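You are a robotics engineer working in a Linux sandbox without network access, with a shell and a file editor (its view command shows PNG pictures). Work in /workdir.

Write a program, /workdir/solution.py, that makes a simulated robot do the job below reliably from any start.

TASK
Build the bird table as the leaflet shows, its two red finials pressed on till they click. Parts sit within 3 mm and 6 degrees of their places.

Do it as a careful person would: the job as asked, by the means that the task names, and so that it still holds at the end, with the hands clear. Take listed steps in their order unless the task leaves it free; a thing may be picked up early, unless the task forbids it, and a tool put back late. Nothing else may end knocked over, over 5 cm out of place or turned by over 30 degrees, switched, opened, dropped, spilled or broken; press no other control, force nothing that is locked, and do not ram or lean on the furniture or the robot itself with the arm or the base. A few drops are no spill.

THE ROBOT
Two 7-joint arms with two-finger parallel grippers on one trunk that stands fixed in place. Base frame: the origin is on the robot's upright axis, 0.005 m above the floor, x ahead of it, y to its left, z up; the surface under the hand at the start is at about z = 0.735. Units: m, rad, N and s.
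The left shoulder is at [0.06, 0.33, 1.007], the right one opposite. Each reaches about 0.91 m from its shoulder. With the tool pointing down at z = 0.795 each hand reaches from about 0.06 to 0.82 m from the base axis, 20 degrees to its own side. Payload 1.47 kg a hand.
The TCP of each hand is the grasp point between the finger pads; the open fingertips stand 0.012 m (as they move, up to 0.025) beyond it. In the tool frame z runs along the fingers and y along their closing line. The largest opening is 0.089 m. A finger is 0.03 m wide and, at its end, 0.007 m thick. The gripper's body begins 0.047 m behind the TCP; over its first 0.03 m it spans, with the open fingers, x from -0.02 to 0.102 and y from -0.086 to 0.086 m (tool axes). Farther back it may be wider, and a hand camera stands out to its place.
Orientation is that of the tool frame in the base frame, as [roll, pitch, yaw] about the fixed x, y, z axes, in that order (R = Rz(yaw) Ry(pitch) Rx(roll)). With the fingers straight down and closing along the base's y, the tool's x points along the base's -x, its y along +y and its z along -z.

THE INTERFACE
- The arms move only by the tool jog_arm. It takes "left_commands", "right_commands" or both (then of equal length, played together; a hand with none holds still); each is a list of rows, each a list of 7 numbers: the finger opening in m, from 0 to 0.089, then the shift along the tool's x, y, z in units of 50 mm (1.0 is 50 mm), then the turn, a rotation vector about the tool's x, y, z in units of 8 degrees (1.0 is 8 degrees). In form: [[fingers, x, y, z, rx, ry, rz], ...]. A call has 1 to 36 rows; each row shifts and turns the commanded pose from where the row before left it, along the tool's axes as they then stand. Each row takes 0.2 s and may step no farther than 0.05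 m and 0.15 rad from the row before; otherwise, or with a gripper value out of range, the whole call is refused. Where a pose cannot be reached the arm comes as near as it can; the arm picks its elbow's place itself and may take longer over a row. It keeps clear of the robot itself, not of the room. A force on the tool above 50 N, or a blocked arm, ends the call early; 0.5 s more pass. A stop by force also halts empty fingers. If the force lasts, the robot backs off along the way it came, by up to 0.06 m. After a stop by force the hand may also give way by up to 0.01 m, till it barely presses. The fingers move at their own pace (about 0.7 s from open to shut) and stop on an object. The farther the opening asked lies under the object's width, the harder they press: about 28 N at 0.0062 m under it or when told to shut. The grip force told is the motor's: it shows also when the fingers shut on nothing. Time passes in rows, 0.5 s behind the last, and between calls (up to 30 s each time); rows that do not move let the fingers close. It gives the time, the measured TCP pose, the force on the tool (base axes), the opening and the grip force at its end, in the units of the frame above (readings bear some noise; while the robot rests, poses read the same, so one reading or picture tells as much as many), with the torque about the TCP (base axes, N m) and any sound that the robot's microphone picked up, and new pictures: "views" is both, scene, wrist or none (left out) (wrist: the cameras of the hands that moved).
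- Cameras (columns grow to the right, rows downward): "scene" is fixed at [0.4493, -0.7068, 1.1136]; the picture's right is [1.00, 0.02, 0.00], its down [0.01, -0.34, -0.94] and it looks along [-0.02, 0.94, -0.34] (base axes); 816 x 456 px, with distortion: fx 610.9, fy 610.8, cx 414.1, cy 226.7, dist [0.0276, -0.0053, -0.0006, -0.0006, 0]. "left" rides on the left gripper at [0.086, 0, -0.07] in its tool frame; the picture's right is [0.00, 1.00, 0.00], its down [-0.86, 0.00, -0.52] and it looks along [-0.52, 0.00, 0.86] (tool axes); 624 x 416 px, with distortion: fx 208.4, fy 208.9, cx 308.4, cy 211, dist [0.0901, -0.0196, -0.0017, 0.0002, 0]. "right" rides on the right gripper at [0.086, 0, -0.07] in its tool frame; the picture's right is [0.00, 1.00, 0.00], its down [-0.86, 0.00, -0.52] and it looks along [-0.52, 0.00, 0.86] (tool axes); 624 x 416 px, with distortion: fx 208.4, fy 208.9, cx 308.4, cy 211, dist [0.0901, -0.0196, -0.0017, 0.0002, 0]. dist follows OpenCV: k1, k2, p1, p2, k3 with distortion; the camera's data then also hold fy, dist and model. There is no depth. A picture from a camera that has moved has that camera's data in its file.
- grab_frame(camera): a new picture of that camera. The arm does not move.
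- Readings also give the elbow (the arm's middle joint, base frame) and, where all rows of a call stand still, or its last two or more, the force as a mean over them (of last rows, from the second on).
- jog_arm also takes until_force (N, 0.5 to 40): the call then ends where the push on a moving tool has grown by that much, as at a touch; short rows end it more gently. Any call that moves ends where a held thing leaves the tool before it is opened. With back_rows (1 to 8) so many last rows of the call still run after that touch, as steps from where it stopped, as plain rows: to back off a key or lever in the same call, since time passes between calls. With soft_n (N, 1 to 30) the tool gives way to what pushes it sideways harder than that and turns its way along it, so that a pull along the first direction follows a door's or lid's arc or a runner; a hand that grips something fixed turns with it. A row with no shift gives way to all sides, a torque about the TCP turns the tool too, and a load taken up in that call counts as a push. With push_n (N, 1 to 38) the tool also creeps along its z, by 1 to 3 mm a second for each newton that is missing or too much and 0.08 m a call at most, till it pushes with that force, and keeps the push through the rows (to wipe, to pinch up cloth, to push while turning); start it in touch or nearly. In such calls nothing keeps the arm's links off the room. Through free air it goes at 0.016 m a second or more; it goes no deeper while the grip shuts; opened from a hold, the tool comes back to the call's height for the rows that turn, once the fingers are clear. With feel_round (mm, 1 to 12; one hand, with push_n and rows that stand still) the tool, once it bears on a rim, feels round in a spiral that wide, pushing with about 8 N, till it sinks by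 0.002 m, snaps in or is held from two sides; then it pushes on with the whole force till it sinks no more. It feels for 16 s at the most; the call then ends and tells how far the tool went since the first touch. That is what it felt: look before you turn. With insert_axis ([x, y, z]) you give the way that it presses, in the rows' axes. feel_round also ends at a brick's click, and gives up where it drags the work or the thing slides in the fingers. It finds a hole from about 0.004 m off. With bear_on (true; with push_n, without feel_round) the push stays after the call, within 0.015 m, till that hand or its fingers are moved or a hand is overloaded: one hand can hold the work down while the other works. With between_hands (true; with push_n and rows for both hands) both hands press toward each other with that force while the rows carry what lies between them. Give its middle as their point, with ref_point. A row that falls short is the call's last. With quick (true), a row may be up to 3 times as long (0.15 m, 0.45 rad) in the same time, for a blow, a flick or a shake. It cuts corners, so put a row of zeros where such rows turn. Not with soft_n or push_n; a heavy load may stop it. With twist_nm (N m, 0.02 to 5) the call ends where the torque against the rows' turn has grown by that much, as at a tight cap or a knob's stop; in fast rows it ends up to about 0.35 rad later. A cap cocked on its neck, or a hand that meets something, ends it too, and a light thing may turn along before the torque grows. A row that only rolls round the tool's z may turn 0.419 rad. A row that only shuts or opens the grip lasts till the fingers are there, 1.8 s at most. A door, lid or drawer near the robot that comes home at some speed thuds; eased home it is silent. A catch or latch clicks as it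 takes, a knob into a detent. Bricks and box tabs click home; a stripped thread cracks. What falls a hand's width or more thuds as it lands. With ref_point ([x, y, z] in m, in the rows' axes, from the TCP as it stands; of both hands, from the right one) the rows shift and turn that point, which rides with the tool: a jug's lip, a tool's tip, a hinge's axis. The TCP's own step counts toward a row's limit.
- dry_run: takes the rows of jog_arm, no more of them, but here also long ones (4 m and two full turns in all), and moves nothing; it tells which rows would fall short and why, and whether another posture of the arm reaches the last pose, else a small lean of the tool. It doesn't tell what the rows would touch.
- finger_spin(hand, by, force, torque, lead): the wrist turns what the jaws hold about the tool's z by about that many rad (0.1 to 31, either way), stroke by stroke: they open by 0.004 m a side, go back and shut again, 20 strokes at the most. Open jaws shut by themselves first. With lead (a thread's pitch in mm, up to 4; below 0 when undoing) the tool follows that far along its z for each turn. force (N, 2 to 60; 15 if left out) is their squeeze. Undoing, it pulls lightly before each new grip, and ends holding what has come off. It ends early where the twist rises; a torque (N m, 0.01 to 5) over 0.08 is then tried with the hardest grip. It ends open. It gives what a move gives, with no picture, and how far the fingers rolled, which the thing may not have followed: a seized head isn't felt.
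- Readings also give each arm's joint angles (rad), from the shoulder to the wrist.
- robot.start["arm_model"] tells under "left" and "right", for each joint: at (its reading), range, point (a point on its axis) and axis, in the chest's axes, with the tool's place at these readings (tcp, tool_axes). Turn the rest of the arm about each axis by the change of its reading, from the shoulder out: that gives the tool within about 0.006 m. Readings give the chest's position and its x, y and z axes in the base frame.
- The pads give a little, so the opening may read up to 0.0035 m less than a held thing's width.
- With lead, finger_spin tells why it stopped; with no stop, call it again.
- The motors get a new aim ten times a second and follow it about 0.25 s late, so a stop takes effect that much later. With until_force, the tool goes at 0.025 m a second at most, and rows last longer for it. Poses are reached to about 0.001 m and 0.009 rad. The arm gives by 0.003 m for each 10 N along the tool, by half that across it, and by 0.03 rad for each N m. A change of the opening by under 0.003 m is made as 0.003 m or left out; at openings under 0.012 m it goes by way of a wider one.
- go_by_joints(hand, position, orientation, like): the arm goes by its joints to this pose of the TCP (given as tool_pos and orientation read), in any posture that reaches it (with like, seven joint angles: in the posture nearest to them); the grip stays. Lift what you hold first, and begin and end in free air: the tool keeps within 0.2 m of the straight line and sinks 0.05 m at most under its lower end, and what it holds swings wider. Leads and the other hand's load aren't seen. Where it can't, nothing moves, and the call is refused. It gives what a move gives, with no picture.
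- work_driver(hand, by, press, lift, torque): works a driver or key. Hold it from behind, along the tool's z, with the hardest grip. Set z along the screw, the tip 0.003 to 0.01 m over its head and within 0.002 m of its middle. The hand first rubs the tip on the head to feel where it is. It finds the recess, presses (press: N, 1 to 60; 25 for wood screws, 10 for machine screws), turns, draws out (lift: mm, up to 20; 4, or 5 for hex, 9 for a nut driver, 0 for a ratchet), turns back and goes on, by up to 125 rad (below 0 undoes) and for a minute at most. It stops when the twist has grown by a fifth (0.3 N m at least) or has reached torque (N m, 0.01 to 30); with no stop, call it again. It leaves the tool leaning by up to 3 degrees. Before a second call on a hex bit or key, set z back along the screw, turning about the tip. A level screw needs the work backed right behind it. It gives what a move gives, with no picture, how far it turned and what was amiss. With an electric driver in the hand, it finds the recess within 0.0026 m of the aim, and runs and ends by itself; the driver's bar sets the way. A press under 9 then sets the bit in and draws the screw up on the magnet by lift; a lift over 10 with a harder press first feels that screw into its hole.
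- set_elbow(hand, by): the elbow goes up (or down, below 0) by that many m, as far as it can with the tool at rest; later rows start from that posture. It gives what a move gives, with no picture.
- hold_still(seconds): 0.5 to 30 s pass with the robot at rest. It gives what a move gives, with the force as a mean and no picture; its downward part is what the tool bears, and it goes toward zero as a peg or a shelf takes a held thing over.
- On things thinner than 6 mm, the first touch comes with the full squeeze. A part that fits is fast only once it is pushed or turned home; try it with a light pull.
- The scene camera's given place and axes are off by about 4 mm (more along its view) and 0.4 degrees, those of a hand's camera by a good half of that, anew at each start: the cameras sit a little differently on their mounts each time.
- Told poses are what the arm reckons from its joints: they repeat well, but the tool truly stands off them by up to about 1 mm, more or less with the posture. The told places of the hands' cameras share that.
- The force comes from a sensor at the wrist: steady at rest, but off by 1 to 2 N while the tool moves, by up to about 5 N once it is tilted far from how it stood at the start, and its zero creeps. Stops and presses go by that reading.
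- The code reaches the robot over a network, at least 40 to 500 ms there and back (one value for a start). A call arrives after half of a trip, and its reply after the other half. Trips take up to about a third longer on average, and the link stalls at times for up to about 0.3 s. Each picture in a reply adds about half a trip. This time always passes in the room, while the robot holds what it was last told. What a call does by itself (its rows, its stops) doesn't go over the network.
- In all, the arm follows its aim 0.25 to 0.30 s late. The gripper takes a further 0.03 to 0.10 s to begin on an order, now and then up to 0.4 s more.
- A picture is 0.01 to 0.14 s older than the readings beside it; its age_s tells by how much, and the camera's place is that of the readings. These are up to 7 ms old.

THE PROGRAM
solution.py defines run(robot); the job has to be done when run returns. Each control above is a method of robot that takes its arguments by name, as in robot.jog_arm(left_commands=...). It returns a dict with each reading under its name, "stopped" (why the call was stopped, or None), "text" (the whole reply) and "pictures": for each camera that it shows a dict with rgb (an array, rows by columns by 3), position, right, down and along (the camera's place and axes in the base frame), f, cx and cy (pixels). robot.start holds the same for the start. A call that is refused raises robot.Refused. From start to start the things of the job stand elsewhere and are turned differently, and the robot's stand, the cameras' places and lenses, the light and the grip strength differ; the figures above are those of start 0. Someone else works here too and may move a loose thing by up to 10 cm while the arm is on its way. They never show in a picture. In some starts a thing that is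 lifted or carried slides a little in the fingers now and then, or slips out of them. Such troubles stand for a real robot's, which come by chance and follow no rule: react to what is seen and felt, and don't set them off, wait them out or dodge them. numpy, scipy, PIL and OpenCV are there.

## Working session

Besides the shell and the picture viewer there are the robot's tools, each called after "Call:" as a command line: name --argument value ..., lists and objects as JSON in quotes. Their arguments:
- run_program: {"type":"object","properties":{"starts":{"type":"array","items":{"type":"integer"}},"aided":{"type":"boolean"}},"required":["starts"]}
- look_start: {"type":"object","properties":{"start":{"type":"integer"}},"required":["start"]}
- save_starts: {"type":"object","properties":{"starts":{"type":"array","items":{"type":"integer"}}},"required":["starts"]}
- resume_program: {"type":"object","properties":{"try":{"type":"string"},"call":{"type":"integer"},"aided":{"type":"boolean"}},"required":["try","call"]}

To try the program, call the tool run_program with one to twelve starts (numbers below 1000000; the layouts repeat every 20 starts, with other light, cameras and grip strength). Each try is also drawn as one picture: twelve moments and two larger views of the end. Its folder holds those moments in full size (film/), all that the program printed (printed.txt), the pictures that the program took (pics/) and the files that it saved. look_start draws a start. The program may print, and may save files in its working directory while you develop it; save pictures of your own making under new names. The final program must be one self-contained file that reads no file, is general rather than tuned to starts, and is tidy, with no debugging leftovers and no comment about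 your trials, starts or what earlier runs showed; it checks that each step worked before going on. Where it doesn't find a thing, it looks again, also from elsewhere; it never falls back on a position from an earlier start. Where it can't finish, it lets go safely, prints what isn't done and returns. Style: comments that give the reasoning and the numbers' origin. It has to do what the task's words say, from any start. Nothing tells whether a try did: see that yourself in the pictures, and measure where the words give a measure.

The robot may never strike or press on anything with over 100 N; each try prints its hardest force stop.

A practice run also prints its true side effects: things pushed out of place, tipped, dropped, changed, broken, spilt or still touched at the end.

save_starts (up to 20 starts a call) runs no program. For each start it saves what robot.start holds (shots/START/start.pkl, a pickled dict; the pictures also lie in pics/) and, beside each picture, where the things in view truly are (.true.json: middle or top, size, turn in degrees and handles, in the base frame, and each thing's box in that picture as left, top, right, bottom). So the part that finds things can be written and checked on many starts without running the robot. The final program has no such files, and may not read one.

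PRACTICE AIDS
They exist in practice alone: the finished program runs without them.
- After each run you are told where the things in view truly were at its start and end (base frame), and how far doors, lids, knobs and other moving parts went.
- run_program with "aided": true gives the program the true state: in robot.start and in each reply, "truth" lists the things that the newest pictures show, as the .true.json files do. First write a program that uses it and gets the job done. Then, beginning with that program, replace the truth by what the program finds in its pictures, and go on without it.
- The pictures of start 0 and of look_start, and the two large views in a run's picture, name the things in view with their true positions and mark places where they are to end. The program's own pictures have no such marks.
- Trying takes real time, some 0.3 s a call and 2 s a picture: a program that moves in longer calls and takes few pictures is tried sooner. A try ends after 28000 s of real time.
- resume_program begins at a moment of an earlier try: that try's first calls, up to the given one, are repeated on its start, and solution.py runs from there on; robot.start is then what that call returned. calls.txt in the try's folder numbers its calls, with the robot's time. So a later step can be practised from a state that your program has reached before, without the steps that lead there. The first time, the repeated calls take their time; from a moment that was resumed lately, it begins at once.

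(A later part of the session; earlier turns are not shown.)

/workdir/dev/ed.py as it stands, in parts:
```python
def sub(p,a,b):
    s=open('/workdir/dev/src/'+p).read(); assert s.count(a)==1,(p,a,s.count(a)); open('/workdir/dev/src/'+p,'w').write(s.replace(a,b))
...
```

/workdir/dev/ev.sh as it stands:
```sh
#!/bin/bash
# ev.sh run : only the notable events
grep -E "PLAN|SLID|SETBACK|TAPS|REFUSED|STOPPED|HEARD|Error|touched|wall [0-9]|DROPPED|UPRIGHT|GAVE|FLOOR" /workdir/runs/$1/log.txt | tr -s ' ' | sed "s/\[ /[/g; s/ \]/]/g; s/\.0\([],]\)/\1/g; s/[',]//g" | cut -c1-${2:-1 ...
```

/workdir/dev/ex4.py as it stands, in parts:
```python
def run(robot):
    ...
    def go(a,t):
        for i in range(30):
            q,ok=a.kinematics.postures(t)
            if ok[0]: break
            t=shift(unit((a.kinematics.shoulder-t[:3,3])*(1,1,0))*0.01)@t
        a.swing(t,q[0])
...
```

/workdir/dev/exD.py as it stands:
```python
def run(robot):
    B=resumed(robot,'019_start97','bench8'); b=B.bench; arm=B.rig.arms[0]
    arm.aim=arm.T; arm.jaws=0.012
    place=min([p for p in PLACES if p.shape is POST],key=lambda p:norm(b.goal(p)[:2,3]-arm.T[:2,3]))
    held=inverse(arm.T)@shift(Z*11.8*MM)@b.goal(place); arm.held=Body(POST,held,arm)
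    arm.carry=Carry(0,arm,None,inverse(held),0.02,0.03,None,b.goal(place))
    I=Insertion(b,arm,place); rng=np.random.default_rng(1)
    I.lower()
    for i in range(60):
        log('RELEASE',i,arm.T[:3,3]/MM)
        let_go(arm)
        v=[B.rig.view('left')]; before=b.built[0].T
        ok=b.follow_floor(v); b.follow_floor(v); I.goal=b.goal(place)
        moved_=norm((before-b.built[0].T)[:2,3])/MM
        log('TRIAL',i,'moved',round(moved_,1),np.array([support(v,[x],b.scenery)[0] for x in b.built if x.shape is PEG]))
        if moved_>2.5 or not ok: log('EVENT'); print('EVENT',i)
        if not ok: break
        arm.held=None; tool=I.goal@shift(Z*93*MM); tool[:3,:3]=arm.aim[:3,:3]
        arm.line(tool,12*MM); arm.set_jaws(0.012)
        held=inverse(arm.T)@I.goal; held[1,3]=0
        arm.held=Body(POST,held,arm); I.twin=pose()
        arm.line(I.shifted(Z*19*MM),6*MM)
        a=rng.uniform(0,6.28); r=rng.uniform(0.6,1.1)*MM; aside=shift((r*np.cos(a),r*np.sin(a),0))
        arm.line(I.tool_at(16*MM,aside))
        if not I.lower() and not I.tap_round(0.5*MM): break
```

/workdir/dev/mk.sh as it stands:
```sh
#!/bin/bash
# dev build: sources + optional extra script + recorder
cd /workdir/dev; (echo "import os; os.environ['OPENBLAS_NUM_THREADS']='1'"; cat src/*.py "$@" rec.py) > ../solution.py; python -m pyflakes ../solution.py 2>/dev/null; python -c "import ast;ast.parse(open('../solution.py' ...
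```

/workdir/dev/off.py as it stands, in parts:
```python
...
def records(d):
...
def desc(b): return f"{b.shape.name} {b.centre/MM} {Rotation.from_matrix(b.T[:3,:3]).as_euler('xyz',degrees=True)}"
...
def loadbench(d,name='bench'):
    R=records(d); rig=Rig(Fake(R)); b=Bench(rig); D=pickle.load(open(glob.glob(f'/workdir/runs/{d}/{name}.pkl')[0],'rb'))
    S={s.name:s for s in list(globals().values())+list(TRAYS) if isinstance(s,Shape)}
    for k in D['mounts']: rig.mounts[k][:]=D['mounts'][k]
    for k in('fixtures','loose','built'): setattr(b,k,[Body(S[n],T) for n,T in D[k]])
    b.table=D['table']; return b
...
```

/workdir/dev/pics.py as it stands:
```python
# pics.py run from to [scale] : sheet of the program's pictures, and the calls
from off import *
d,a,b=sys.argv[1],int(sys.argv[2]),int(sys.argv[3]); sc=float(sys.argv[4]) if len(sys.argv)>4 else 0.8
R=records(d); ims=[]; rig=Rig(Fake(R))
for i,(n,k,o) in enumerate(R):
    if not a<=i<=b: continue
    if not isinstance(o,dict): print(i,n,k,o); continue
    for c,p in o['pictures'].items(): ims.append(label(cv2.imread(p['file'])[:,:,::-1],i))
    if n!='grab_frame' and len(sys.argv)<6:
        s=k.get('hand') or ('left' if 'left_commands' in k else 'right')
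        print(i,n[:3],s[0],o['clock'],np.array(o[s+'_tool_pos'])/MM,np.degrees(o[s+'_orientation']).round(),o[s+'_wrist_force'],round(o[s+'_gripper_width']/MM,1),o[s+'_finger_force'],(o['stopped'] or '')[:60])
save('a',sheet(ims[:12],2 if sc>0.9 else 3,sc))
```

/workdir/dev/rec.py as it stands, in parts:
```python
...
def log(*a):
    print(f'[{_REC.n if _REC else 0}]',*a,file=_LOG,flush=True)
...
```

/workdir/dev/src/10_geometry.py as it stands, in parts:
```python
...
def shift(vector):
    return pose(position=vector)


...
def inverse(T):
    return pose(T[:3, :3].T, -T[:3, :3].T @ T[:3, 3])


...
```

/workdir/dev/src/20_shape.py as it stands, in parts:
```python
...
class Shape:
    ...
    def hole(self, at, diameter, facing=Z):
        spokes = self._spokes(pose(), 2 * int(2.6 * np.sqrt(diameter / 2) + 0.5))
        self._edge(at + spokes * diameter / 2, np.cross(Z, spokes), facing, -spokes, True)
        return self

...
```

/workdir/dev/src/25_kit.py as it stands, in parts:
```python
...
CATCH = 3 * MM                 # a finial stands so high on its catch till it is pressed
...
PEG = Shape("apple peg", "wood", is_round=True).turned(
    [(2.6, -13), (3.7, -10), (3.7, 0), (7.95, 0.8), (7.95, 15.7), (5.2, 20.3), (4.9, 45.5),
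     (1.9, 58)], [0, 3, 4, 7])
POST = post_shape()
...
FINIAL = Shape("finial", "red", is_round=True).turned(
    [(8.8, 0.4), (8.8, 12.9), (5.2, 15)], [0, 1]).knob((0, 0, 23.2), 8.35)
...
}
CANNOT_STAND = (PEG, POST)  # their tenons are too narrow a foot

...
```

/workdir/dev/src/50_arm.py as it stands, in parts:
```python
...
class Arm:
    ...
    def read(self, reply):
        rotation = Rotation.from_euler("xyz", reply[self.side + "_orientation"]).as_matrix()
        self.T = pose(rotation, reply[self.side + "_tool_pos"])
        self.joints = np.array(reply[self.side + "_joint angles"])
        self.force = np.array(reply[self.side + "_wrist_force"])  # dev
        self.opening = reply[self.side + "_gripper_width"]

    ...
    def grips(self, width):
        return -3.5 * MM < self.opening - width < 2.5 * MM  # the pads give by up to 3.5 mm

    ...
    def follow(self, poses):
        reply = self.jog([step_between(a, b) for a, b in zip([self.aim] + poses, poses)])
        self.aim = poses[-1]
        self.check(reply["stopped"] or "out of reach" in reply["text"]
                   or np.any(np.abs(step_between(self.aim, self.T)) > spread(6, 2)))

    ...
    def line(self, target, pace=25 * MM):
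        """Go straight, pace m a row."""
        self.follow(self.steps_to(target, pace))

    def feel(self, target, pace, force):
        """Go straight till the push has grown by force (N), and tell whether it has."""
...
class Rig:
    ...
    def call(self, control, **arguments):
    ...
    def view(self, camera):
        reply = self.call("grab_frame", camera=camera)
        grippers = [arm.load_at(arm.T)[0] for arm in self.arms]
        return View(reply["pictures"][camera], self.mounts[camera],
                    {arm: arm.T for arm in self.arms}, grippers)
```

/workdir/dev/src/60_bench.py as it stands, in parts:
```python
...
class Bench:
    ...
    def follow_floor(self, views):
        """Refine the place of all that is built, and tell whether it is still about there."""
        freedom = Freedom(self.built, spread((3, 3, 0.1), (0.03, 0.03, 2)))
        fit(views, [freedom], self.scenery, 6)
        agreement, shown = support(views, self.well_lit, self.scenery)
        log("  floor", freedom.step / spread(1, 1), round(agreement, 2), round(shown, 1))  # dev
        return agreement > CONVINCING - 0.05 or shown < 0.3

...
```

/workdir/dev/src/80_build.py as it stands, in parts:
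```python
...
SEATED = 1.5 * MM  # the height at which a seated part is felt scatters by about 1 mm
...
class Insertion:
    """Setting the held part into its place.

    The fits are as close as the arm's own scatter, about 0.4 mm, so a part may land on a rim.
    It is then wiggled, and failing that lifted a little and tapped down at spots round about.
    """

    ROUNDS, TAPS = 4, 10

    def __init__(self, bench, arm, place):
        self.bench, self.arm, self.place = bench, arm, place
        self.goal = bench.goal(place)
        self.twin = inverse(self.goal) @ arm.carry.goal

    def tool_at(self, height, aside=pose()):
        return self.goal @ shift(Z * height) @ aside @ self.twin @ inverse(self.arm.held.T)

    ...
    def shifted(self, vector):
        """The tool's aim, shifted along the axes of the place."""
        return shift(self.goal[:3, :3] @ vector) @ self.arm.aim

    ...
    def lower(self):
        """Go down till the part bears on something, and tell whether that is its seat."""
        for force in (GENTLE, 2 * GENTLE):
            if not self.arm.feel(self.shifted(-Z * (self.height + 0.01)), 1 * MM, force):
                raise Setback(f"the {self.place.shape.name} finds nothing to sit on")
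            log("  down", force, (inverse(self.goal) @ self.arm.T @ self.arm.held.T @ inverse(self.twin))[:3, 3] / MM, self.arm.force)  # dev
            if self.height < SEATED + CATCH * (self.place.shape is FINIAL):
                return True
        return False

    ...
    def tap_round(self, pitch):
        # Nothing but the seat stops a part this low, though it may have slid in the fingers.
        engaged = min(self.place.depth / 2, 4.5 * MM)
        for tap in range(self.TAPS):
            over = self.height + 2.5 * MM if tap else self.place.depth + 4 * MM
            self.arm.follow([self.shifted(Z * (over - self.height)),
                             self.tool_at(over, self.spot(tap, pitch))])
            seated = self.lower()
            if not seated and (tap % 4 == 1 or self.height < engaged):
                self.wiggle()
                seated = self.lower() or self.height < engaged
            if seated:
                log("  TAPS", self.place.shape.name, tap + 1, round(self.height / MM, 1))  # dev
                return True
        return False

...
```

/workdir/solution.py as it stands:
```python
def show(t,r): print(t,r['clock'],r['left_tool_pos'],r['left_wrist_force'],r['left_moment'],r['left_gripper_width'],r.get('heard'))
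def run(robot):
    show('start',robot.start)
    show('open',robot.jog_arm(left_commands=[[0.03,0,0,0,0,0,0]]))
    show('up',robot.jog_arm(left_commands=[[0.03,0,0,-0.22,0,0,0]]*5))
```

Call:
resume_program --try "023_start97" --call 214

```text
start 97: the program ran to its end; ended at 395 s after 2 calls; force stops 0; side effects: none; picture: runs/024_start97/film.png
truly, at the start (base frame, m): bird table floor middle [0.621, 0.077, 0.744], turned 166.0 degrees; long rim slat middle [0.473, -0.116, 0.761], turned -94.0 degrees; short rim slat middle [0.464, -0.253, 0.761], turned -94.0 degrees; long rim slat middle [0.516, -0.119, 0.761], turned -94.0 degrees; short rim slat middle [0.578, -0.239, 0.761], turned -169.0 degrees; blue seed dish middle [0.572, -0.3, 0.759], turned -94.0 degrees; apple peg middle [0.643, -0.319, 0.783], turned -94.0 degrees; turned post middle [0.499, 0.251, 0.812], turned -89.0 degrees; turned post middle [0.569, 0.252, 0.812], turned -89.0 degrees; turned post middle [0.639, 0.254, 0.812], turned -89.0 degrees; turned post middle [0.709, 0.256, 0.812], turned -89.0 degrees; wall plate beam middle [0.657, -0.16, 0.754], turned -94.0 degrees; bird table gable middle [0.56, -0.132, 0.768], turned -4.0 degrees; green roof panel middle [0.503, 0.411, 0.756], turned -89.0 degrees; wall plate beam middle [0.707, -0.163, 0.754], turned -94.0 degrees; bird table gable middle [0.61, -0.135, 0.768], turned -4.0 degrees
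truly, at the end (base frame, m): bird table floor middle [0.622, 0.077, 0.744], turned 166.0 degrees; long rim slat middle [0.637, 0.139, 0.76], turned -14.0 degrees; short rim slat middle [0.708, 0.055, 0.76], turned -104.0 degrees; long rim slat middle [0.606, 0.015, 0.76], turned -14.0 degrees; short rim slat middle [0.535, 0.098, 0.76], turned -104.0 degrees; blue seed dish middle [0.651, 0.069, 0.76], turned 145.0 degrees; apple peg middle [0.585, 0.086, 0.776], turned -93.0 degrees; turned post middle [0.499, 0.251, 0.812], turned -89.0 degrees; turned post middle [0.569, 0.252, 0.812], turned -89.0 degrees; turned post middle [0.639, 0.254, 0.812], turned -89.0 degrees; turned post middle [0.709, 0.256, 0.812], turned -89.0 degrees; wall plate beam middle [0.657, -0.16, 0.754], turned -94.0 degrees; bird table gable middle [0.56, -0.132, 0.768], turned -4.0 degrees; green roof panel middle [0.503, 0.411, 0.756], turned -89.0 degrees; wall plate beam middle [0.707, -0.163, 0.754], turned -94.0 degrees; bird table gable middle [0.61, -0.135, 0.768], turned -4.0 degrees
start 391.2 [0.3309, 0.5494, 1.0699] [0.1, 0.2, 0.1] [-0.02, 0.01, -0.01] 0.0887 None
open 393.2 [0.33, 0.5502, 1.07] [0.2, 0.1, 0.0] [0.0, 0.03, 0.0] 0.0295 None
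up 394.8 [0.3294, 0.5498, 1.1251] [-0.1, 0.2, -0.4] [-0.01, -0.02, -0.01] 0.0295 None
```

```bash
tail -5 /workdir/runs/023_start97/calls.txt
```

```text
502 836.3 s jog_arm
503 840.5 s jog_arm
504 841.5 s jog_arm
505 843.1 s jog_arm
506 843.2 s grab_frame
```

Call:
resume_program --try "023_start97" --call 503

```text
start 97: the program ran to its end; ended at 843 s after 2 calls; force stops 1, the hardest at 50 N; side effects: none; picture: runs/025_start97/film.png
truly, at the start (base frame, m): bird table floor middle [0.621, 0.077, 0.744], turned 166.0 degrees; long rim slat middle [0.473, -0.116, 0.761], turned -94.0 degrees; short rim slat middle [0.464, -0.253, 0.761], turned -94.0 degrees; long rim slat middle [0.516, -0.119, 0.761], turned -94.0 degrees; short rim slat middle [0.578, -0.239, 0.761], turned -169.0 degrees; blue seed dish middle [0.572, -0.3, 0.759], turned -94.0 degrees; apple peg middle [0.643, -0.319, 0.783], turned -94.0 degrees; turned post middle [0.499, 0.251, 0.812], turned -89.0 degrees; turned post middle [0.569, 0.252, 0.812], turned -89.0 degrees; turned post middle [0.639, 0.254, 0.812], turned -89.0 degrees; turned post middle [0.709, 0.256, 0.812], turned -89.0 degrees; wall plate beam middle [0.657, -0.16, 0.754], turned -94.0 degrees; bird table gable middle [0.56, -0.132, 0.768], turned -4.0 degrees; green roof panel middle [0.503, 0.411, 0.756], turned -89.0 degrees; wall plate beam middle [0.707, -0.163, 0.754], turned -94.0 degrees; bird table gable middle [0.61, -0.135, 0.768], turned -4.0 degrees
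truly, at the end (base frame, m): bird table floor middle [0.623, 0.08, 0.744], turned 170.0 degrees; long rim slat middle [0.636, 0.143, 0.764], turned -10.0 degrees; short rim slat middle [0.7, 0.085, 0.757], turned -88.0 degrees; long rim slat middle [0.621, 0.029, 0.757], turned -19.0 degrees; short rim slat middle [0.535, 0.095, 0.76], turned -100.0 degrees; blue seed dish middle [0.652, 0.074, 0.76], turned 156.0 degrees; apple peg middle [0.586, 0.087, 0.776], turned -64.0 degrees; turned post middle [0.695, 0.075, 0.77], turned 172.0 degrees; turned post middle [0.569, 0.252, 0.812], turned -89.0 degrees; turned post middle [0.573, 0.155, 0.81], turned -66.0 degrees; turned post middle [0.616, 0.116, 0.763], turned 93.0 degrees; wall plate beam middle [0.657, -0.16, 0.754], turned -94.0 degrees; bird table gable middle [0.56, -0.132, 0.768], turned -4.0 degrees; green roof panel middle [0.503, 0.411, 0.756], turned -89.0 degrees; wall plate beam middle [0.707, -0.163, 0.754], turned -94.0 degrees; bird table gable middle [0.61, -0.135, 0.768], turned -4.0 degrees
start 840.6 [0.5605, 0.1486, 0.8747] [0.3, 0.1, 1.0] [0.02, -0.01, -0.01] 0.0115 None
open 841.6 [0.5603, 0.1488, 0.8742] [0.0, 0.0, -0.3] [0.03, -0.01, -0.01] 0.0295 None
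up 843.4 [0.5601, 0.1489, 0.9293] [0.1, -0.1, -0.5] [0.03, 0.02, -0.01] 0.0295 None
```

```bash
cd /workdir/dev && grep -E "down 6.0" ../runs/023_start97/log.txt | cut -c1-50; cp exD.py exD2.py; python - <<'EOF'
s=open('exD.py').read()
i=s.index("        arm.line(I.shifted(Z*19*MM),6*MM)")
s=s[:i]+'''        arm.line(I.shifted(Z*11*MM),6*MM)
        a=rng.uniform(-0.5,0.5); r=rng.uniform(1.8,2.8)*MM*(-1)**(i+1); aside=shift((r*np.cos(a),r*np.sin(a),0))
        arm.line(I.tool_at(11*MM,aside),0.5*MM)
        out=[]
        for h in (7,4,2,-10):
            arm.feel(I.tool_at(h*MM,aside),MM,6); B.rig.call('hold_still',seconds=1.0); out.append(round(I.height/MM,1))
            if not arm.grips(0.02): break
        log(' cocked',round(r/MM,1),*out)
        v=[B.rig.view('left')]; before=b.built[0].T
        if not b.follow_floor(v): print('EVENT before release',i); break
'''
open('exD.py','w').write(s.replace('range(60)','range(30)'))
EOF
./mk.sh exD.py
```

```text
[10]   down 6.0 [-1.7   0.27  0.21] [0.3 0.  0.1]
[35]   down 6.0 [-0.15 -0.44 -0.2 ] [ 0.1 -0.2  0.
[52]   down 6.0 [-0.   -1.1  14.01] [-0.2  0.1  0.
[95]   down 6.0 [-0.32 -0.22  0.01] [-0.1  0.3  0.
[104]   down 6.0 [-1.12  0.16  0.  ] [-0.3 -0.1  0
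[121]   down 6.0 [-1.29  0.04  0.1 ] [-0.3 -0.1  0
[138]   down 6.0 [-0.96 -0.16  0.  ] [-0.3  0.1  0
[147]   down 6.0 [-1.42 -0.85 12.9 ] [ 0. -1.  0.]
[158]   down 6.0 [-1.32 -0.45 12.41] [-0.1  0.1 -0
[177]   down 6.0 [-1.07  0.19  0.2 ] [-0.1  0.   0
[186]   down 6.0 [-1.4  -0.83 12.8 ] [-0.4 -0.2  0
[197]   down 6.0 [-1.22 -0.46 -0.2 ] [-0.2  0.1  0
[214]   down 6.0 [-1.94  0.04  0.3 ] [-0.2  0.2  0
```

Call:
resume_program --try "019_start97" --call 289

```text
start 97: the program ran to its end; ended at 532 s after 20 calls; force stops 0; side effects: none; picture: runs/026_start97/film.png
truly, at the start (base frame, m): bird table floor middle [0.621, 0.077, 0.744], turned 166.0 degrees; long rim slat middle [0.473, -0.116, 0.761], turned -94.0 degrees; short rim slat middle [0.464, -0.253, 0.761], turned -94.0 degrees; long rim slat middle [0.516, -0.119, 0.761], turned -94.0 degrees; short rim slat middle [0.578, -0.239, 0.761], turned -169.0 degrees; blue seed dish middle [0.572, -0.3, 0.759], turned -94.0 degrees; apple peg middle [0.643, -0.319, 0.783], turned -94.0 degrees; turned post middle [0.499, 0.251, 0.812], turned -89.0 degrees; turned post middle [0.569, 0.252, 0.812], turned -89.0 degrees; turned post middle [0.639, 0.254, 0.812], turned -89.0 degrees; turned post middle [0.709, 0.256, 0.812], turned -89.0 degrees; wall plate beam middle [0.657, -0.16, 0.754], turned -94.0 degrees; bird table gable middle [0.56, -0.132, 0.768], turned -4.0 degrees; green roof panel middle [0.503, 0.411, 0.756], turned -89.0 degrees; wall plate beam middle [0.707, -0.163, 0.754], turned -94.0 degrees; bird table gable middle [0.61, -0.135, 0.768], turned -4.0 degrees
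truly, at the end (base frame, m): bird table floor middle [0.604, 0.083, 0.744], turned 166.0 degrees; long rim slat middle [0.62, 0.145, 0.76], turned -14.0 degrees; short rim slat middle [0.679, 0.063, 0.757], turned -106.0 degrees; long rim slat middle [0.592, 0.022, 0.757], turned -6.0 degrees; short rim slat middle [0.518, 0.105, 0.76], turned -104.0 degrees; blue seed dish middle [0.633, 0.075, 0.76], turned 153.0 degrees; apple peg middle [0.567, 0.093, 0.776], turned -94.0 degrees; turned post middle [0.627, -0.016, 0.745], turned 80.0 degrees; turned post middle [0.569, 0.252, 0.812], turned -89.0 degrees; turned post middle [0.525, 0.224, 0.768], turned -165.0 degrees; turned post middle [0.714, 0.21, 0.745], turned -104.0 degrees; wall plate beam middle [0.657, -0.16, 0.754], turned -94.0 degrees; bird table gable middle [0.56, -0.132, 0.768], turned -3.0 degrees; green roof panel middle [0.503, 0.411, 0.756], turned -89.0 degrees; wall plate beam middle [0.707, -0.163, 0.754], turned -94.0 degrees; bird table gable middle [0.61, -0.135, 0.768], turned -4.0 degrees
EVENT 1
```

```bash
cd /workdir/dev && cut -c1-100 ../runs/026_start97/log.txt; python - <<'EOF'
from off import *
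R=records('026_start97')
for i in range(1,len(R)):
    n,k,o=R[i]
    if 'left_moment' in o: print(i,n,o['clock'],o['left_moment'],o['left_wrist_force'],np.array(o['left_tool_pos'])*1000,o['left_gripper_width'],o['left_finger_force'],o.get('heard'))
EOF
```

```text
[1]   down 3.0 [-0.22  0.4   0.3 ] [0.1 0.3 0.5]
[1] RELEASE 0 [557.3 149.5 846.9]
[4]   floor [ 0.39 -0.27 -0.07 -0.   -0.01  0.01] 0.6 3.6
[4]   floor [-0.02 -0.01 -0.06 -0.   -0.01  0.  ] 0.6 3.6
[4] TRIAL 0 moved 0.5 [0.46]
[16]  cocked -2.8 6.9 4.3 2.3 0.4
[17]   floor [-0.14 -0.46 -0.05 -0.01 -0.01  0.07] 0.62 3.3
[17] RELEASE 1 [560.  149.7 846.8]
[20]   floor [ 1.09  2.03 -0.02 -0.   -0.   -0.66] 0.18 3.7
[20]   floor [-0.01  0.01 -0.02 -0.   -0.    0.  ] 0.18 3.7
[20] TRIAL 1 moved 2.3 [0.08]
[20] EVENT
[20] wall 40 in calls 39 cpu 1
1 jog_arm 507.1 [-0.01, -0.03, 0.0] [0.1, 0.3, 0.5] [557.3 149.5 846.9] 0.0196 21.9 None
2 jog_arm 508.1 [-0.02, -0.01, 0.0] [-0.1, 0.3, 0.2] [557.2 149.5 846.9] 0.0304 0.0 None
3 jog_arm 509.7 [-0.02, -0.03, -0.01] [-0.3, 0.3, -0.2] [557.  149.5 901.8] 0.0304 0.0 None
5 jog_arm 511.7 [-0.03, -0.05, 0.0] [-0.3, 0.3, 0.1] [556.9 149.7 846.4] 0.0304 0.0 None
6 jog_arm 513.1 [-0.04, -0.04, 0.0] [-0.2, 0.4, 0.1] [556.8 149.8 846.4] 0.0196 21.7 None
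7 jog_arm 514.1 [0.0, -0.01, -0.02] [0.0, 0.1, -0.2] [557.2 149.2 858. ] 0.0196 0.4 None
8 jog_arm 516.0 [0.0, 0.12, 0.0] [-1.3, 0.1, 0.1] [559.9 149.6 857.4] 0.0196 22.3 None
9 jog_arm 517.4 [-0.03, -0.01, 0.0] [-0.2, 0.2, -0.2] [559.9 149.8 853.1] 0.0196 22.0 None
10 hold_still 519.0 [0.05, -0.06, 0.0] [-0.4, -0.2, -0.4] [559.9 149.7 853.3] 0.0196 22.1 None
11 jog_arm 520.4 [0.02, -0.05, -0.01] [-0.5, 0.0, 0.2] [559.8 149.7 850.6] 0.0196 21.3 None
12 hold_still 522.0 [-0.02, -0.01, 0.0] [-0.1, 0.2, -0.1] [559.8 149.7 850.7] 0.0196 21.8 None
13 jog_arm 523.0 [-0.03, -0.02, 0.01] [-0.1, 0.3, -0.1] [559.8 149.5 848.5] 0.0196 21.8 None
14 hold_still 524.8 [-0.01, -0.04, 0.0] [-0.2, 0.1, -0.1] [559.8 149.5 848.7] 0.0196 21.8 None
15 jog_arm 527.0 [-0.02, -0.04, 0.01] [0.5, 0.1, 0.1] [560.4 149.3 846.8] 0.0196 22.0 None
16 hold_still 528.5 [-0.1, -0.08, 0.01] [0.8, -1.0, 0.2] [560.  149.7 846.8] 0.0196 21.6 None
18 jog_arm 529.9 [-0.02, -0.04, 0.0] [-0.2, 0.2, 0.0] [560.1 150.  847. ] 0.0304 0.1 None
19 jog_arm 531.6 [0.03, -0.03, -0.01] [-0.2, -0.1, -0.1] [560.  150.4 901.4] 0.0304 0.1 None
```

```bash
cd /workdir/dev && sed -i 's/for h in (7,4,2,-10)/for h in (4,)/' exD.py && ./mk.sh exD.py
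```

```text
(no output)
```

Call:
resume_program --try "019_start97" --call 289

```text
start 97: the program ran to its end; ended at 573 s after 54 calls; force stops 0; side effects: none; picture: runs/027_start97/film.png
truly, at the start (base frame, m): bird table floor middle [0.621, 0.077, 0.744], turned 166.0 degrees; long rim slat middle [0.473, -0.116, 0.761], turned -94.0 degrees; short rim slat middle [0.464, -0.253, 0.761], turned -94.0 degrees; long rim slat middle [0.516, -0.119, 0.761], turned -94.0 degrees; short rim slat middle [0.578, -0.239, 0.761], turned -169.0 degrees; blue seed dish middle [0.572, -0.3, 0.759], turned -94.0 degrees; apple peg middle [0.643, -0.319, 0.783], turned -94.0 degrees; turned post middle [0.499, 0.251, 0.812], turned -89.0 degrees; turned post middle [0.569, 0.252, 0.812], turned -89.0 degrees; turned post middle [0.639, 0.254, 0.812], turned -89.0 degrees; turned post middle [0.709, 0.256, 0.812], turned -89.0 degrees; wall plate beam middle [0.657, -0.16, 0.754], turned -94.0 degrees; bird table gable middle [0.56, -0.132, 0.768], turned -4.0 degrees; green roof panel middle [0.503, 0.411, 0.756], turned -89.0 degrees; wall plate beam middle [0.707, -0.163, 0.754], turned -94.0 degrees; bird table gable middle [0.61, -0.135, 0.768], turned -4.0 degrees
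truly, at the end (base frame, m): bird table floor middle [0.629, 0.081, 0.744], turned 165.0 degrees; long rim slat middle [0.646, 0.142, 0.76], turned -16.0 degrees; short rim slat middle [0.744, 0.041, 0.739], turned -113.0 degrees; long rim slat middle [0.612, 0.019, 0.76], turned -15.0 degrees; short rim slat middle [0.543, 0.104, 0.76], turned -105.0 degrees; blue seed dish middle [0.658, 0.073, 0.76], turned 140.0 degrees; apple peg middle [0.592, 0.091, 0.776], turned -95.0 degrees; turned post middle [0.691, 0.006, 0.804], turned -117.0 degrees; turned post middle [0.569, 0.252, 0.812], turned -89.0 degrees; turned post middle [0.577, 0.145, 0.811], turned -96.0 degrees; turned post middle [0.745, 0.18, 0.755], turned 145.0 degrees; wall plate beam middle [0.657, -0.16, 0.754], turned -94.0 degrees; bird table gable middle [0.56, -0.132, 0.768], turned -4.0 degrees; green roof panel middle [0.503, 0.411, 0.756], turned -89.0 degrees; wall plate beam middle [0.707, -0.163, 0.754], turned -94.0 degrees; bird table gable middle [0.61, -0.135, 0.768], turned -4.0 degrees
EVENT 5
```

```bash
cd /workdir/dev && grep -E "cocked|TRIAL" ../runs/027_start97/log.txt; cat > t25.py <<'EOF'
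from off import *
R=records(sys.argv[1])
for i in range(int(sys.argv[2]),min(len(R),int(sys.argv[3]))):
    n,k,o=R[i]
    if 'left_moment' in o: print(i,n,o['clock'],o['left_moment'],o['left_wrist_force'],np.array(o['left_tool_pos'])*1000,o['left_gripper_width'],o['left_finger_force'],o.get('heard'))
EOF
python t25.py 027_start97 44 60; python pics.py 027_start97 40 56 0.8 x
```

```text
[4] TRIAL 0 moved 0.5 [0.48]
[10]  cocked -2.8 3.8
[14] TRIAL 1 moved 0.2 [0.51]
[20]  cocked 2.7 4.1
[24] TRIAL 2 moved 0.2 [0.54]
[30]  cocked -2.2 3.9
[34] TRIAL 3 moved 0.3 [0.54]
[40]  cocked 2.2 2.8
[44] TRIAL 4 moved 0.3 [0.46]
[50]  cocked -1.8 3.5
[54] TRIAL 5 moved 6.1 [0.07]
45 jog_arm 562.9 [0.0, -0.04, 0.0] [-0.3, 0.1, 0.3] [555.6 149.3 845.1] 0.0304 0.0 None
46 jog_arm 563.9 [0.01, -0.04, 0.01] [-0.4, 0.1, 0.3] [555.3 149.2 845.6] 0.0196 21.9 None
47 jog_arm 564.9 [0.0, -0.04, 0.0] [-0.3, 0.2, -0.3] [555.6 149.2 856.3] 0.0196 22.2 None
48 jog_arm 565.9 [-0.05, 0.05, 0.0] [-1.1, 0.0, -0.5] [556.  149.6 856.3] 0.0196 22.3 None
49 jog_arm 567.9 [0.05, -0.03, 0.0] [-0.2, -0.4, -0.2] [556.5 149.6 848.9] 0.0196 21.8 None
50 hold_still 569.5 [0.05, -0.01, 0.0] [-0.2, -0.2, 0.2] [556.5 149.6 849.1] 0.0196 21.8 None
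52 jog_arm 570.7 [0.02, -0.01, 0.0] [-0.1, 0.0, 0.4] [556.5 149.6 849.2] 0.0304 0.0 None
53 jog_arm 572.4 [0.04, -0.11, -0.02] [-0.6, -0.2, -0.1] [556.1 149.4 904.1] 0.0304 0.0 None
```

View /workdir/tmp/a.png

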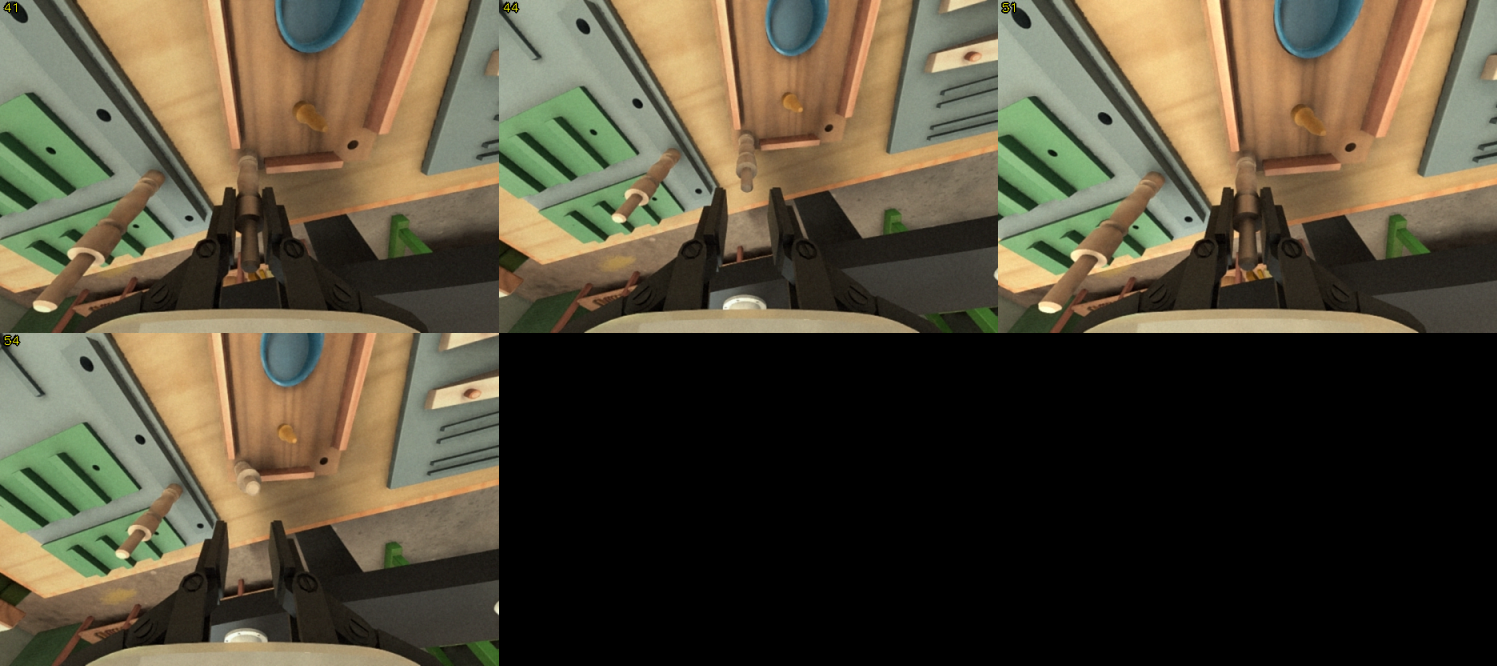

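```bash
cd /workdir/dev; python - <<'EOF'
s=open('exD2.py').read()
i=s.index("        a=rng.uniform")
s=s[:i]+'''        for k in range(12):
            a=rng.uniform(0,6.28); r=rng.uniform(0.6,1.2)*MM*0.8**k; aside=shift((r*np.cos(a),r*np.sin(a),0))
            arm.follow([I.shifted(Z*(17*MM-I.height)),I.tool_at(17*MM,aside)])
            arm.feel(I.shifted(-Z*26*MM),MM,2.0); log(' tap',round(r/MM,1),round(I.height/MM,1))
            if I.height<8*MM: break
        else: break
'''
open('exD.py','w').write(s.replace('range(60)','range(90)'))
EOF
./mk.sh exD.py
```

```text
(no output)
```

Call:
resume_program --try "019_start97" --call 289

```text
start 97: the program ran to its end; ended at 1077 s after 367 calls; force stops 0; side effects: bird post is still touched; picture: runs/028_start97/film.png
truly, at the start (base frame, m): bird table floor middle [0.621, 0.077, 0.744], turned 166.0 degrees; long rim slat middle [0.473, -0.116, 0.761], turned -94.0 degrees; short rim slat middle [0.464, -0.253, 0.761], turned -94.0 degrees; long rim slat middle [0.516, -0.119, 0.761], turned -94.0 degrees; short rim slat middle [0.578, -0.239, 0.761], turned -169.0 degrees; blue seed dish middle [0.572, -0.3, 0.759], turned -94.0 degrees; apple peg middle [0.643, -0.319, 0.783], turned -94.0 degrees; turned post middle [0.499, 0.251, 0.812], turned -89.0 degrees; turned post middle [0.569, 0.252, 0.812], turned -89.0 degrees; turned post middle [0.639, 0.254, 0.812], turned -89.0 degrees; turned post middle [0.709, 0.256, 0.812], turned -89.0 degrees; wall plate beam middle [0.657, -0.16, 0.754], turned -94.0 degrees; bird table gable middle [0.56, -0.132, 0.768], turned -4.0 degrees; green roof panel middle [0.503, 0.411, 0.756], turned -89.0 degrees; wall plate beam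 middle [0.707, -0.163, 0.754], turned -94.0 degrees; bird table gable middle [0.61, -0.135, 0.768], turned -4.0 degrees
truly, at the end (base frame, m): bird table floor middle [0.621, 0.075, 0.744], turned 166.0 degrees; long rim slat middle [0.636, 0.137, 0.76], turned -13.0 degrees; short rim slat middle [0.708, 0.055, 0.76], turned -104.0 degrees; long rim slat middle [0.606, 0.013, 0.76], turned -13.0 degrees; short rim slat middle [0.535, 0.096, 0.76], turned -104.0 degrees; blue seed dish middle [0.651, 0.068, 0.76], turned 145.0 degrees; apple peg middle [0.584, 0.084, 0.776], turned -92.0 degrees; turned post middle [0.686, 0.003, 0.804], turned -125.0 degrees; turned post middle [0.569, 0.252, 0.812], turned -89.0 degrees; turned post middle [0.557, 0.147, 0.816], turned -121.0 degrees; turned post middle [0.712, 0.11, 0.804], turned -120.0 degrees; wall plate beam middle [0.657, -0.16, 0.754], turned -94.0 degrees; bird table gable middle [0.56, -0.132, 0.768], turned -4.0 degrees; green roof panel middle [0.503, 0.411, 0.756], turned -89.0 degrees; wall plate beam middle [0.707, -0.163, 0.754], turned -94.0 degrees; bird table gable middle [0.61, -0.135, 0.768], turned -4.0 degrees
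```

```bash
cd /workdir/dev && grep -E " tap|TRIAL" ../runs/028_start97/log.txt | awk '/tap/{printf "%s:%s ", $3,$4} /TRIAL/{printf "| "}'; echo; python t25.py 028_start97 338 368 | cut -c1-110 | tail -14
```

```text
| 1.2:12.0 0.9:-0.2 | 0.9:0.5 | 0.8:12.8 0.5:11.7 0.6:0.0 | 1.1:11.6 0.7:11.5 0.5:0.0 | 0.8:0.0 | 0.8:12.5 1.0:11.7 0.7:11.9 0.4:0.1 | 1.2:12.2 0.5:11.9 0.7:12.3 0.6:11.9 0.4:0.1 | 0.6:11.9 0.9:13.0 0.5:0.1 | 0.9:12.4 0.8:12.7 0.7:-0.2 | 1.1:12.3 0.9:12.9 0.4:12.8 0.6:0.1 | 0.9:0.2 | 0.6:12.1 0.8:12.8 0.5:12.0 0.5:-0.1 | 1.2:12.7 0.7:12.9 0.5:0.2 | 0.6:12.5 0.9:12.5 0.7:12.7 0.4:12.6 0.3:12.2 0.2:11.9 0.2:12.0 0.2:0.0 | 0.7:12.3 0.5:12.0 0.5:12.1 0.5:-0.4 | 1.0:13.2 0.7:12.9 0.6:-0.1 | 0.8:12.6 0.6:13.6 0.5:12.4 0.3:12.5 0.4:12.4 0.2:0.1 | 0.9:12.9 0.7:12.8 0.7:12.6 0.4:11.8 0.3:0.2 | 0.7:12.7 0.6:13.2 0.6:13.1 0.5:0.1 | 1.1:13.2 0.9:12.5 0.6:12.6 0.5:-0.2 | 0.7:12.2 0.9:12.7 0.7:12.5 0.4:11.7 0.3:-0.4 | 1.1:12.7 0.8:-0.1 | 0.8:12.3 0.9:0.1 | 1.2:13.5 0.8:12.6 0.5:12.6 0.6:12.7 0.5:-0.1 | 0.8:12.7 0.7:12.9 0.6:12.5 0.5:0.2 | 0.8:-0.1 | 0.9:12.9 0.9:13.5 0.5:12.6 0.4:12.3 0.4:12.1 0.3:12.4 0.3:12.3 0.2:12.6 0.1:12.3 0.1:11.9 0.1:12.1 0.1:11.8 
354 jog_arm 1056.9 [0.07, -0.01, -0.01] [-0.1, -0.3, -0.6] [557.4 147.  863.4] 0.0196 21.6 None
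355 jog_arm 1058.8 [0.08, 0.01, -0.01] [-0.2, -0.3, -0.2] [557.7 146.8 858.1] 0.0196 21.6 None
356 jog_arm 1059.8 [0.1, -0.06, -0.02] [-0.3, -0.6, -0.3] [557.5 147.2 862.7] 0.0196 21.9 None
357 jog_arm 1061.9 [0.13, -0.03, -0.01] [-0.5, -0.6, -0.4] [557.8 147.  858. ] 0.0196 22.5 None
358 jog_arm 1062.9 [0.08, -0.03, -0.02] [-0.2, -0.5, -0.7] [557.8 146.9 862.7] 0.0196 21.6 None
359 jog_arm 1064.9 [0.08, -0.05, -0.01] [-0.3, -0.4, -0.5] [558.  146.9 858.3] 0.0196 22.0 None
360 jog_arm 1065.9 [0.09, -0.04, -0.02] [-0.3, -0.4, -0.6] [557.5 147.1 862.5] 0.0196 21.9 None
361 jog_arm 1067.8 [0.07, -0.04, 0.0] [-0.6, -0.2, -0.6] [558.  146.9 858. ] 0.0196 22.0 None
362 jog_arm 1068.8 [0.06, -0.05, -0.02] [-0.3, -0.3, -0.4] [557.7 146.9 862.4] 0.0196 21.6 None
363 jog_arm 1070.9 [0.07, -0.06, -0.02] [-0.5, -0.4, -0.6] [557.5 146.9 857.6] 0.0196 22.3 None
364 jog_arm 1071.9 [0.12, -0.06, -0.01] [-0.4, -0.7, -0.6] [557.7 146.9 862.8] 0.0196 22.0 None
365 jog_arm 1074.0 [0.07, -0.06, -0.01] [-0.5, -0.4, -0.5] [557.9 146.7 857.8] 0.0196 21.6 None
366 jog_arm 1075.0 [0.13, -0.09, -0.01] [-0.6, -0.8, -0.6] [558.1 146.5 862.8] 0.0196 21.5 None
367 jog_arm 1077.2 [0.07, -0.05, -0.01] [-0.4, -0.4, -0.5] [557.8 147.1 857.5] 0.0196 21.9 None
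```

```bash
cd /workdir/dev && cat > /tmp/e6.py <<'EOF'
import sys; sys.path.insert(0,'/workdir/dev')
from ed import *
sub('80_build.py','''    It is then wiggled, and failing that lifted a little and tapped down at spots round about.
''','''    It is then wiggled, and failing that lifted a little and tapped down at spots round about.
    A tenon is only tapped: urged over its rim, it pivots in the fingers and wedges in its hole.
''')
sub('80_build.py','''        self.twin = inverse(self.goal) @ arm.carry.goal
''','''        self.twin = inverse(self.goal) @ arm.carry.goal
        self.has_tenon = place.shape in WITH_TENON
''')
sub('80_build.py','''            if self.height < SEATED + CATCH * (self.place.shape is FINIAL):
''','''            if self.has_tenon:
                return self.height < self.place.depth / 2
            if self.height < SEATED + CATCH * (self.place.shape is FINIAL):
''')
sub('80_build.py','''            if not seated and (tap % 4 == 1 or self.height < engaged):''','''            if not (seated or self.has_tenon) and (tap % 4 == 1 or self.height < engaged):''')
sub('25_kit.py','CANNOT_STAND = (PEG, POST)  # their tenons are too narrow a foot','WITH_TENON = (PEG, POST)  # it is too narrow a foot to stand on')
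sub('70_plan.py','CANNOT_STAND','WITH_TENON')
EOF
python /tmp/e6.py; grep -n CANNOT_STAND src/*; ./ev.sh 019_start90 | tail -14 | head -6; ./lg.sh 019_start90 140 165; ls ../runs/019_start90/*.pkl; python pics.py 019_start90 130 160 0.8 x
```

```text
[118] HEARD thud
[118] STOPPED stopped (left hand): the held thing left the tool; the commanded pose is now the measured one
[119] SETBACK the long slat slipped out of the fingers
[120] STOPPED stopped (left hand): the held thing left the tool; the commanded pose is now the measured one
[128] SETBACK no way was found to bring the long slat to its place
[138] SETBACK no way was found to bring the long slat to its place
[148] floor [0. 0.06 -0. -0.01 -0.03 0.07] 0.71 11.5
[148] SETBACK no way was found to bring the long slat to its place
[158] floor [-0.03 0.18 -0.12 -0.01 -0.03 0.02] 0.71 11.5
[158] SETBACK no way was found to bring the long slat to its place
../runs/019_start90/bench.pkl
../runs/019_start90/bench1.pkl
../runs/019_start90/bench2.pkl
../runs/019_start90/bench3.pkl
../runs/019_start90/notes.pkl
../runs/019_start90/rec.pkl
../runs/019_start90/regroup128.pkl
../runs/019_start90/regroup138.pkl
../runs/019_start90/regroup148.pkl
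../runs/019_start90/regroup158.pkl
../runs/019_start90/regroup168.pkl
../runs/019_start90/regroup179.pkl
../runs/019_start90/regroup190.pkl
../runs/019_start90/regroup200.pkl
../runs/019_start90/regroup210.pkl
../runs/019_start90/regroup220.pkl
../runs/019_start90/stuck.pkl
```

View /workdir/tmp/a.png

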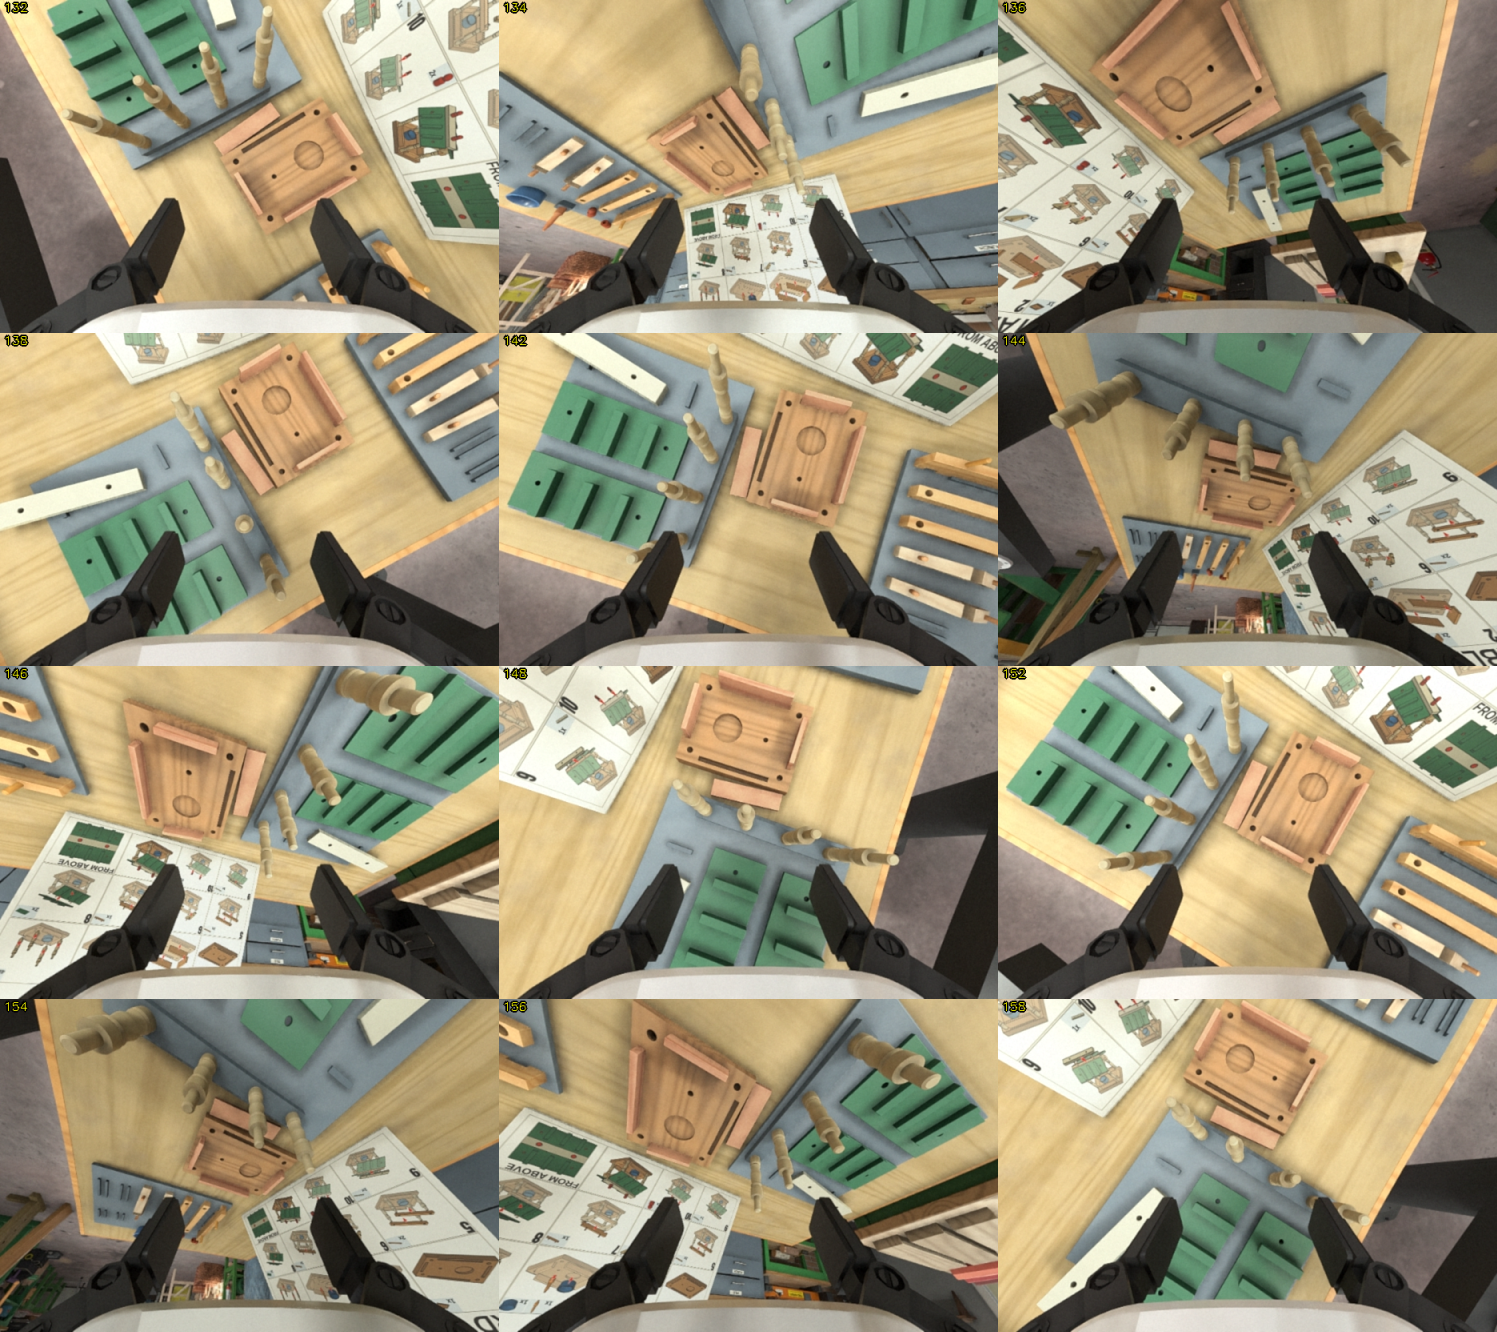

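```bash
cd /workdir/dev && ./ev.sh 019_start91 | grep -A12 "PLAN ridge cap" | head -14; python - <<'EOF'
from off import *
b=loadbench('019_start91','stuck'); print(b.table)
for x in b.loose: print(desc(x))
EOF
grep found ../runs/019_start91/log.txt | tail -5; n=$(ls ../runs/019_start91/regroup* | head -1 | grep -o '[0-9]*.pkl' | tr -d '.pkl'); python pics.py 019_start91 668 680 0.8 x
```

```text
[492] PLAN ridge cap True 1.4 (left [0 0] [-0 0 27])
[499] touched [-0.41 0.52 -2.24 0.06 -0.12 -0.14] room 2.0 error -0.2
[505] HEARD thud
[505] STOPPED stopped in row 9 (left hand): the held thing left the tool; the commanded pose is now the measured one
[506] SETBACK the ridge cap slipped out of the fingers
[572] REFUSED go_by_joints it found no way there; nothing moved
[574] REFUSED go_by_joints it found no way there; nothing moved
[583] REFUSED go_by_joints it found no way there; nothing moved
[604] REFUSED go_by_joints it found no way there; nothing moved
[605] REFUSED go_by_joints it found no way there; nothing moved
[623] REFUSED go_by_joints it found no way there; nothing moved
[630] SETBACK no way was found to bring the ridge cap to its place
[639] SETBACK no way was found to bring the ridge cap to its place
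0.7492529560959956
finial [ 655.15 -275.06  768.76] [ -97.37   82.47 -103.82]
finial [ 771.25 -319.19  758.61] [-122.56   81.21  -33.18]
ridge cap [822.72  -2.12 764.18] [-12.08   0.32  92.48]
[660] SETBACK no way was found to bring the ridge cap to its place
[667] SETBACK no way was found to bring the ridge cap to its place
[674] SETBACK no way was found to bring the ridge cap to its place
[682] SETBACK no way was found to bring the ridge cap to its place
[688] SETBACK no way was found to bring the ridge cap to its place
```

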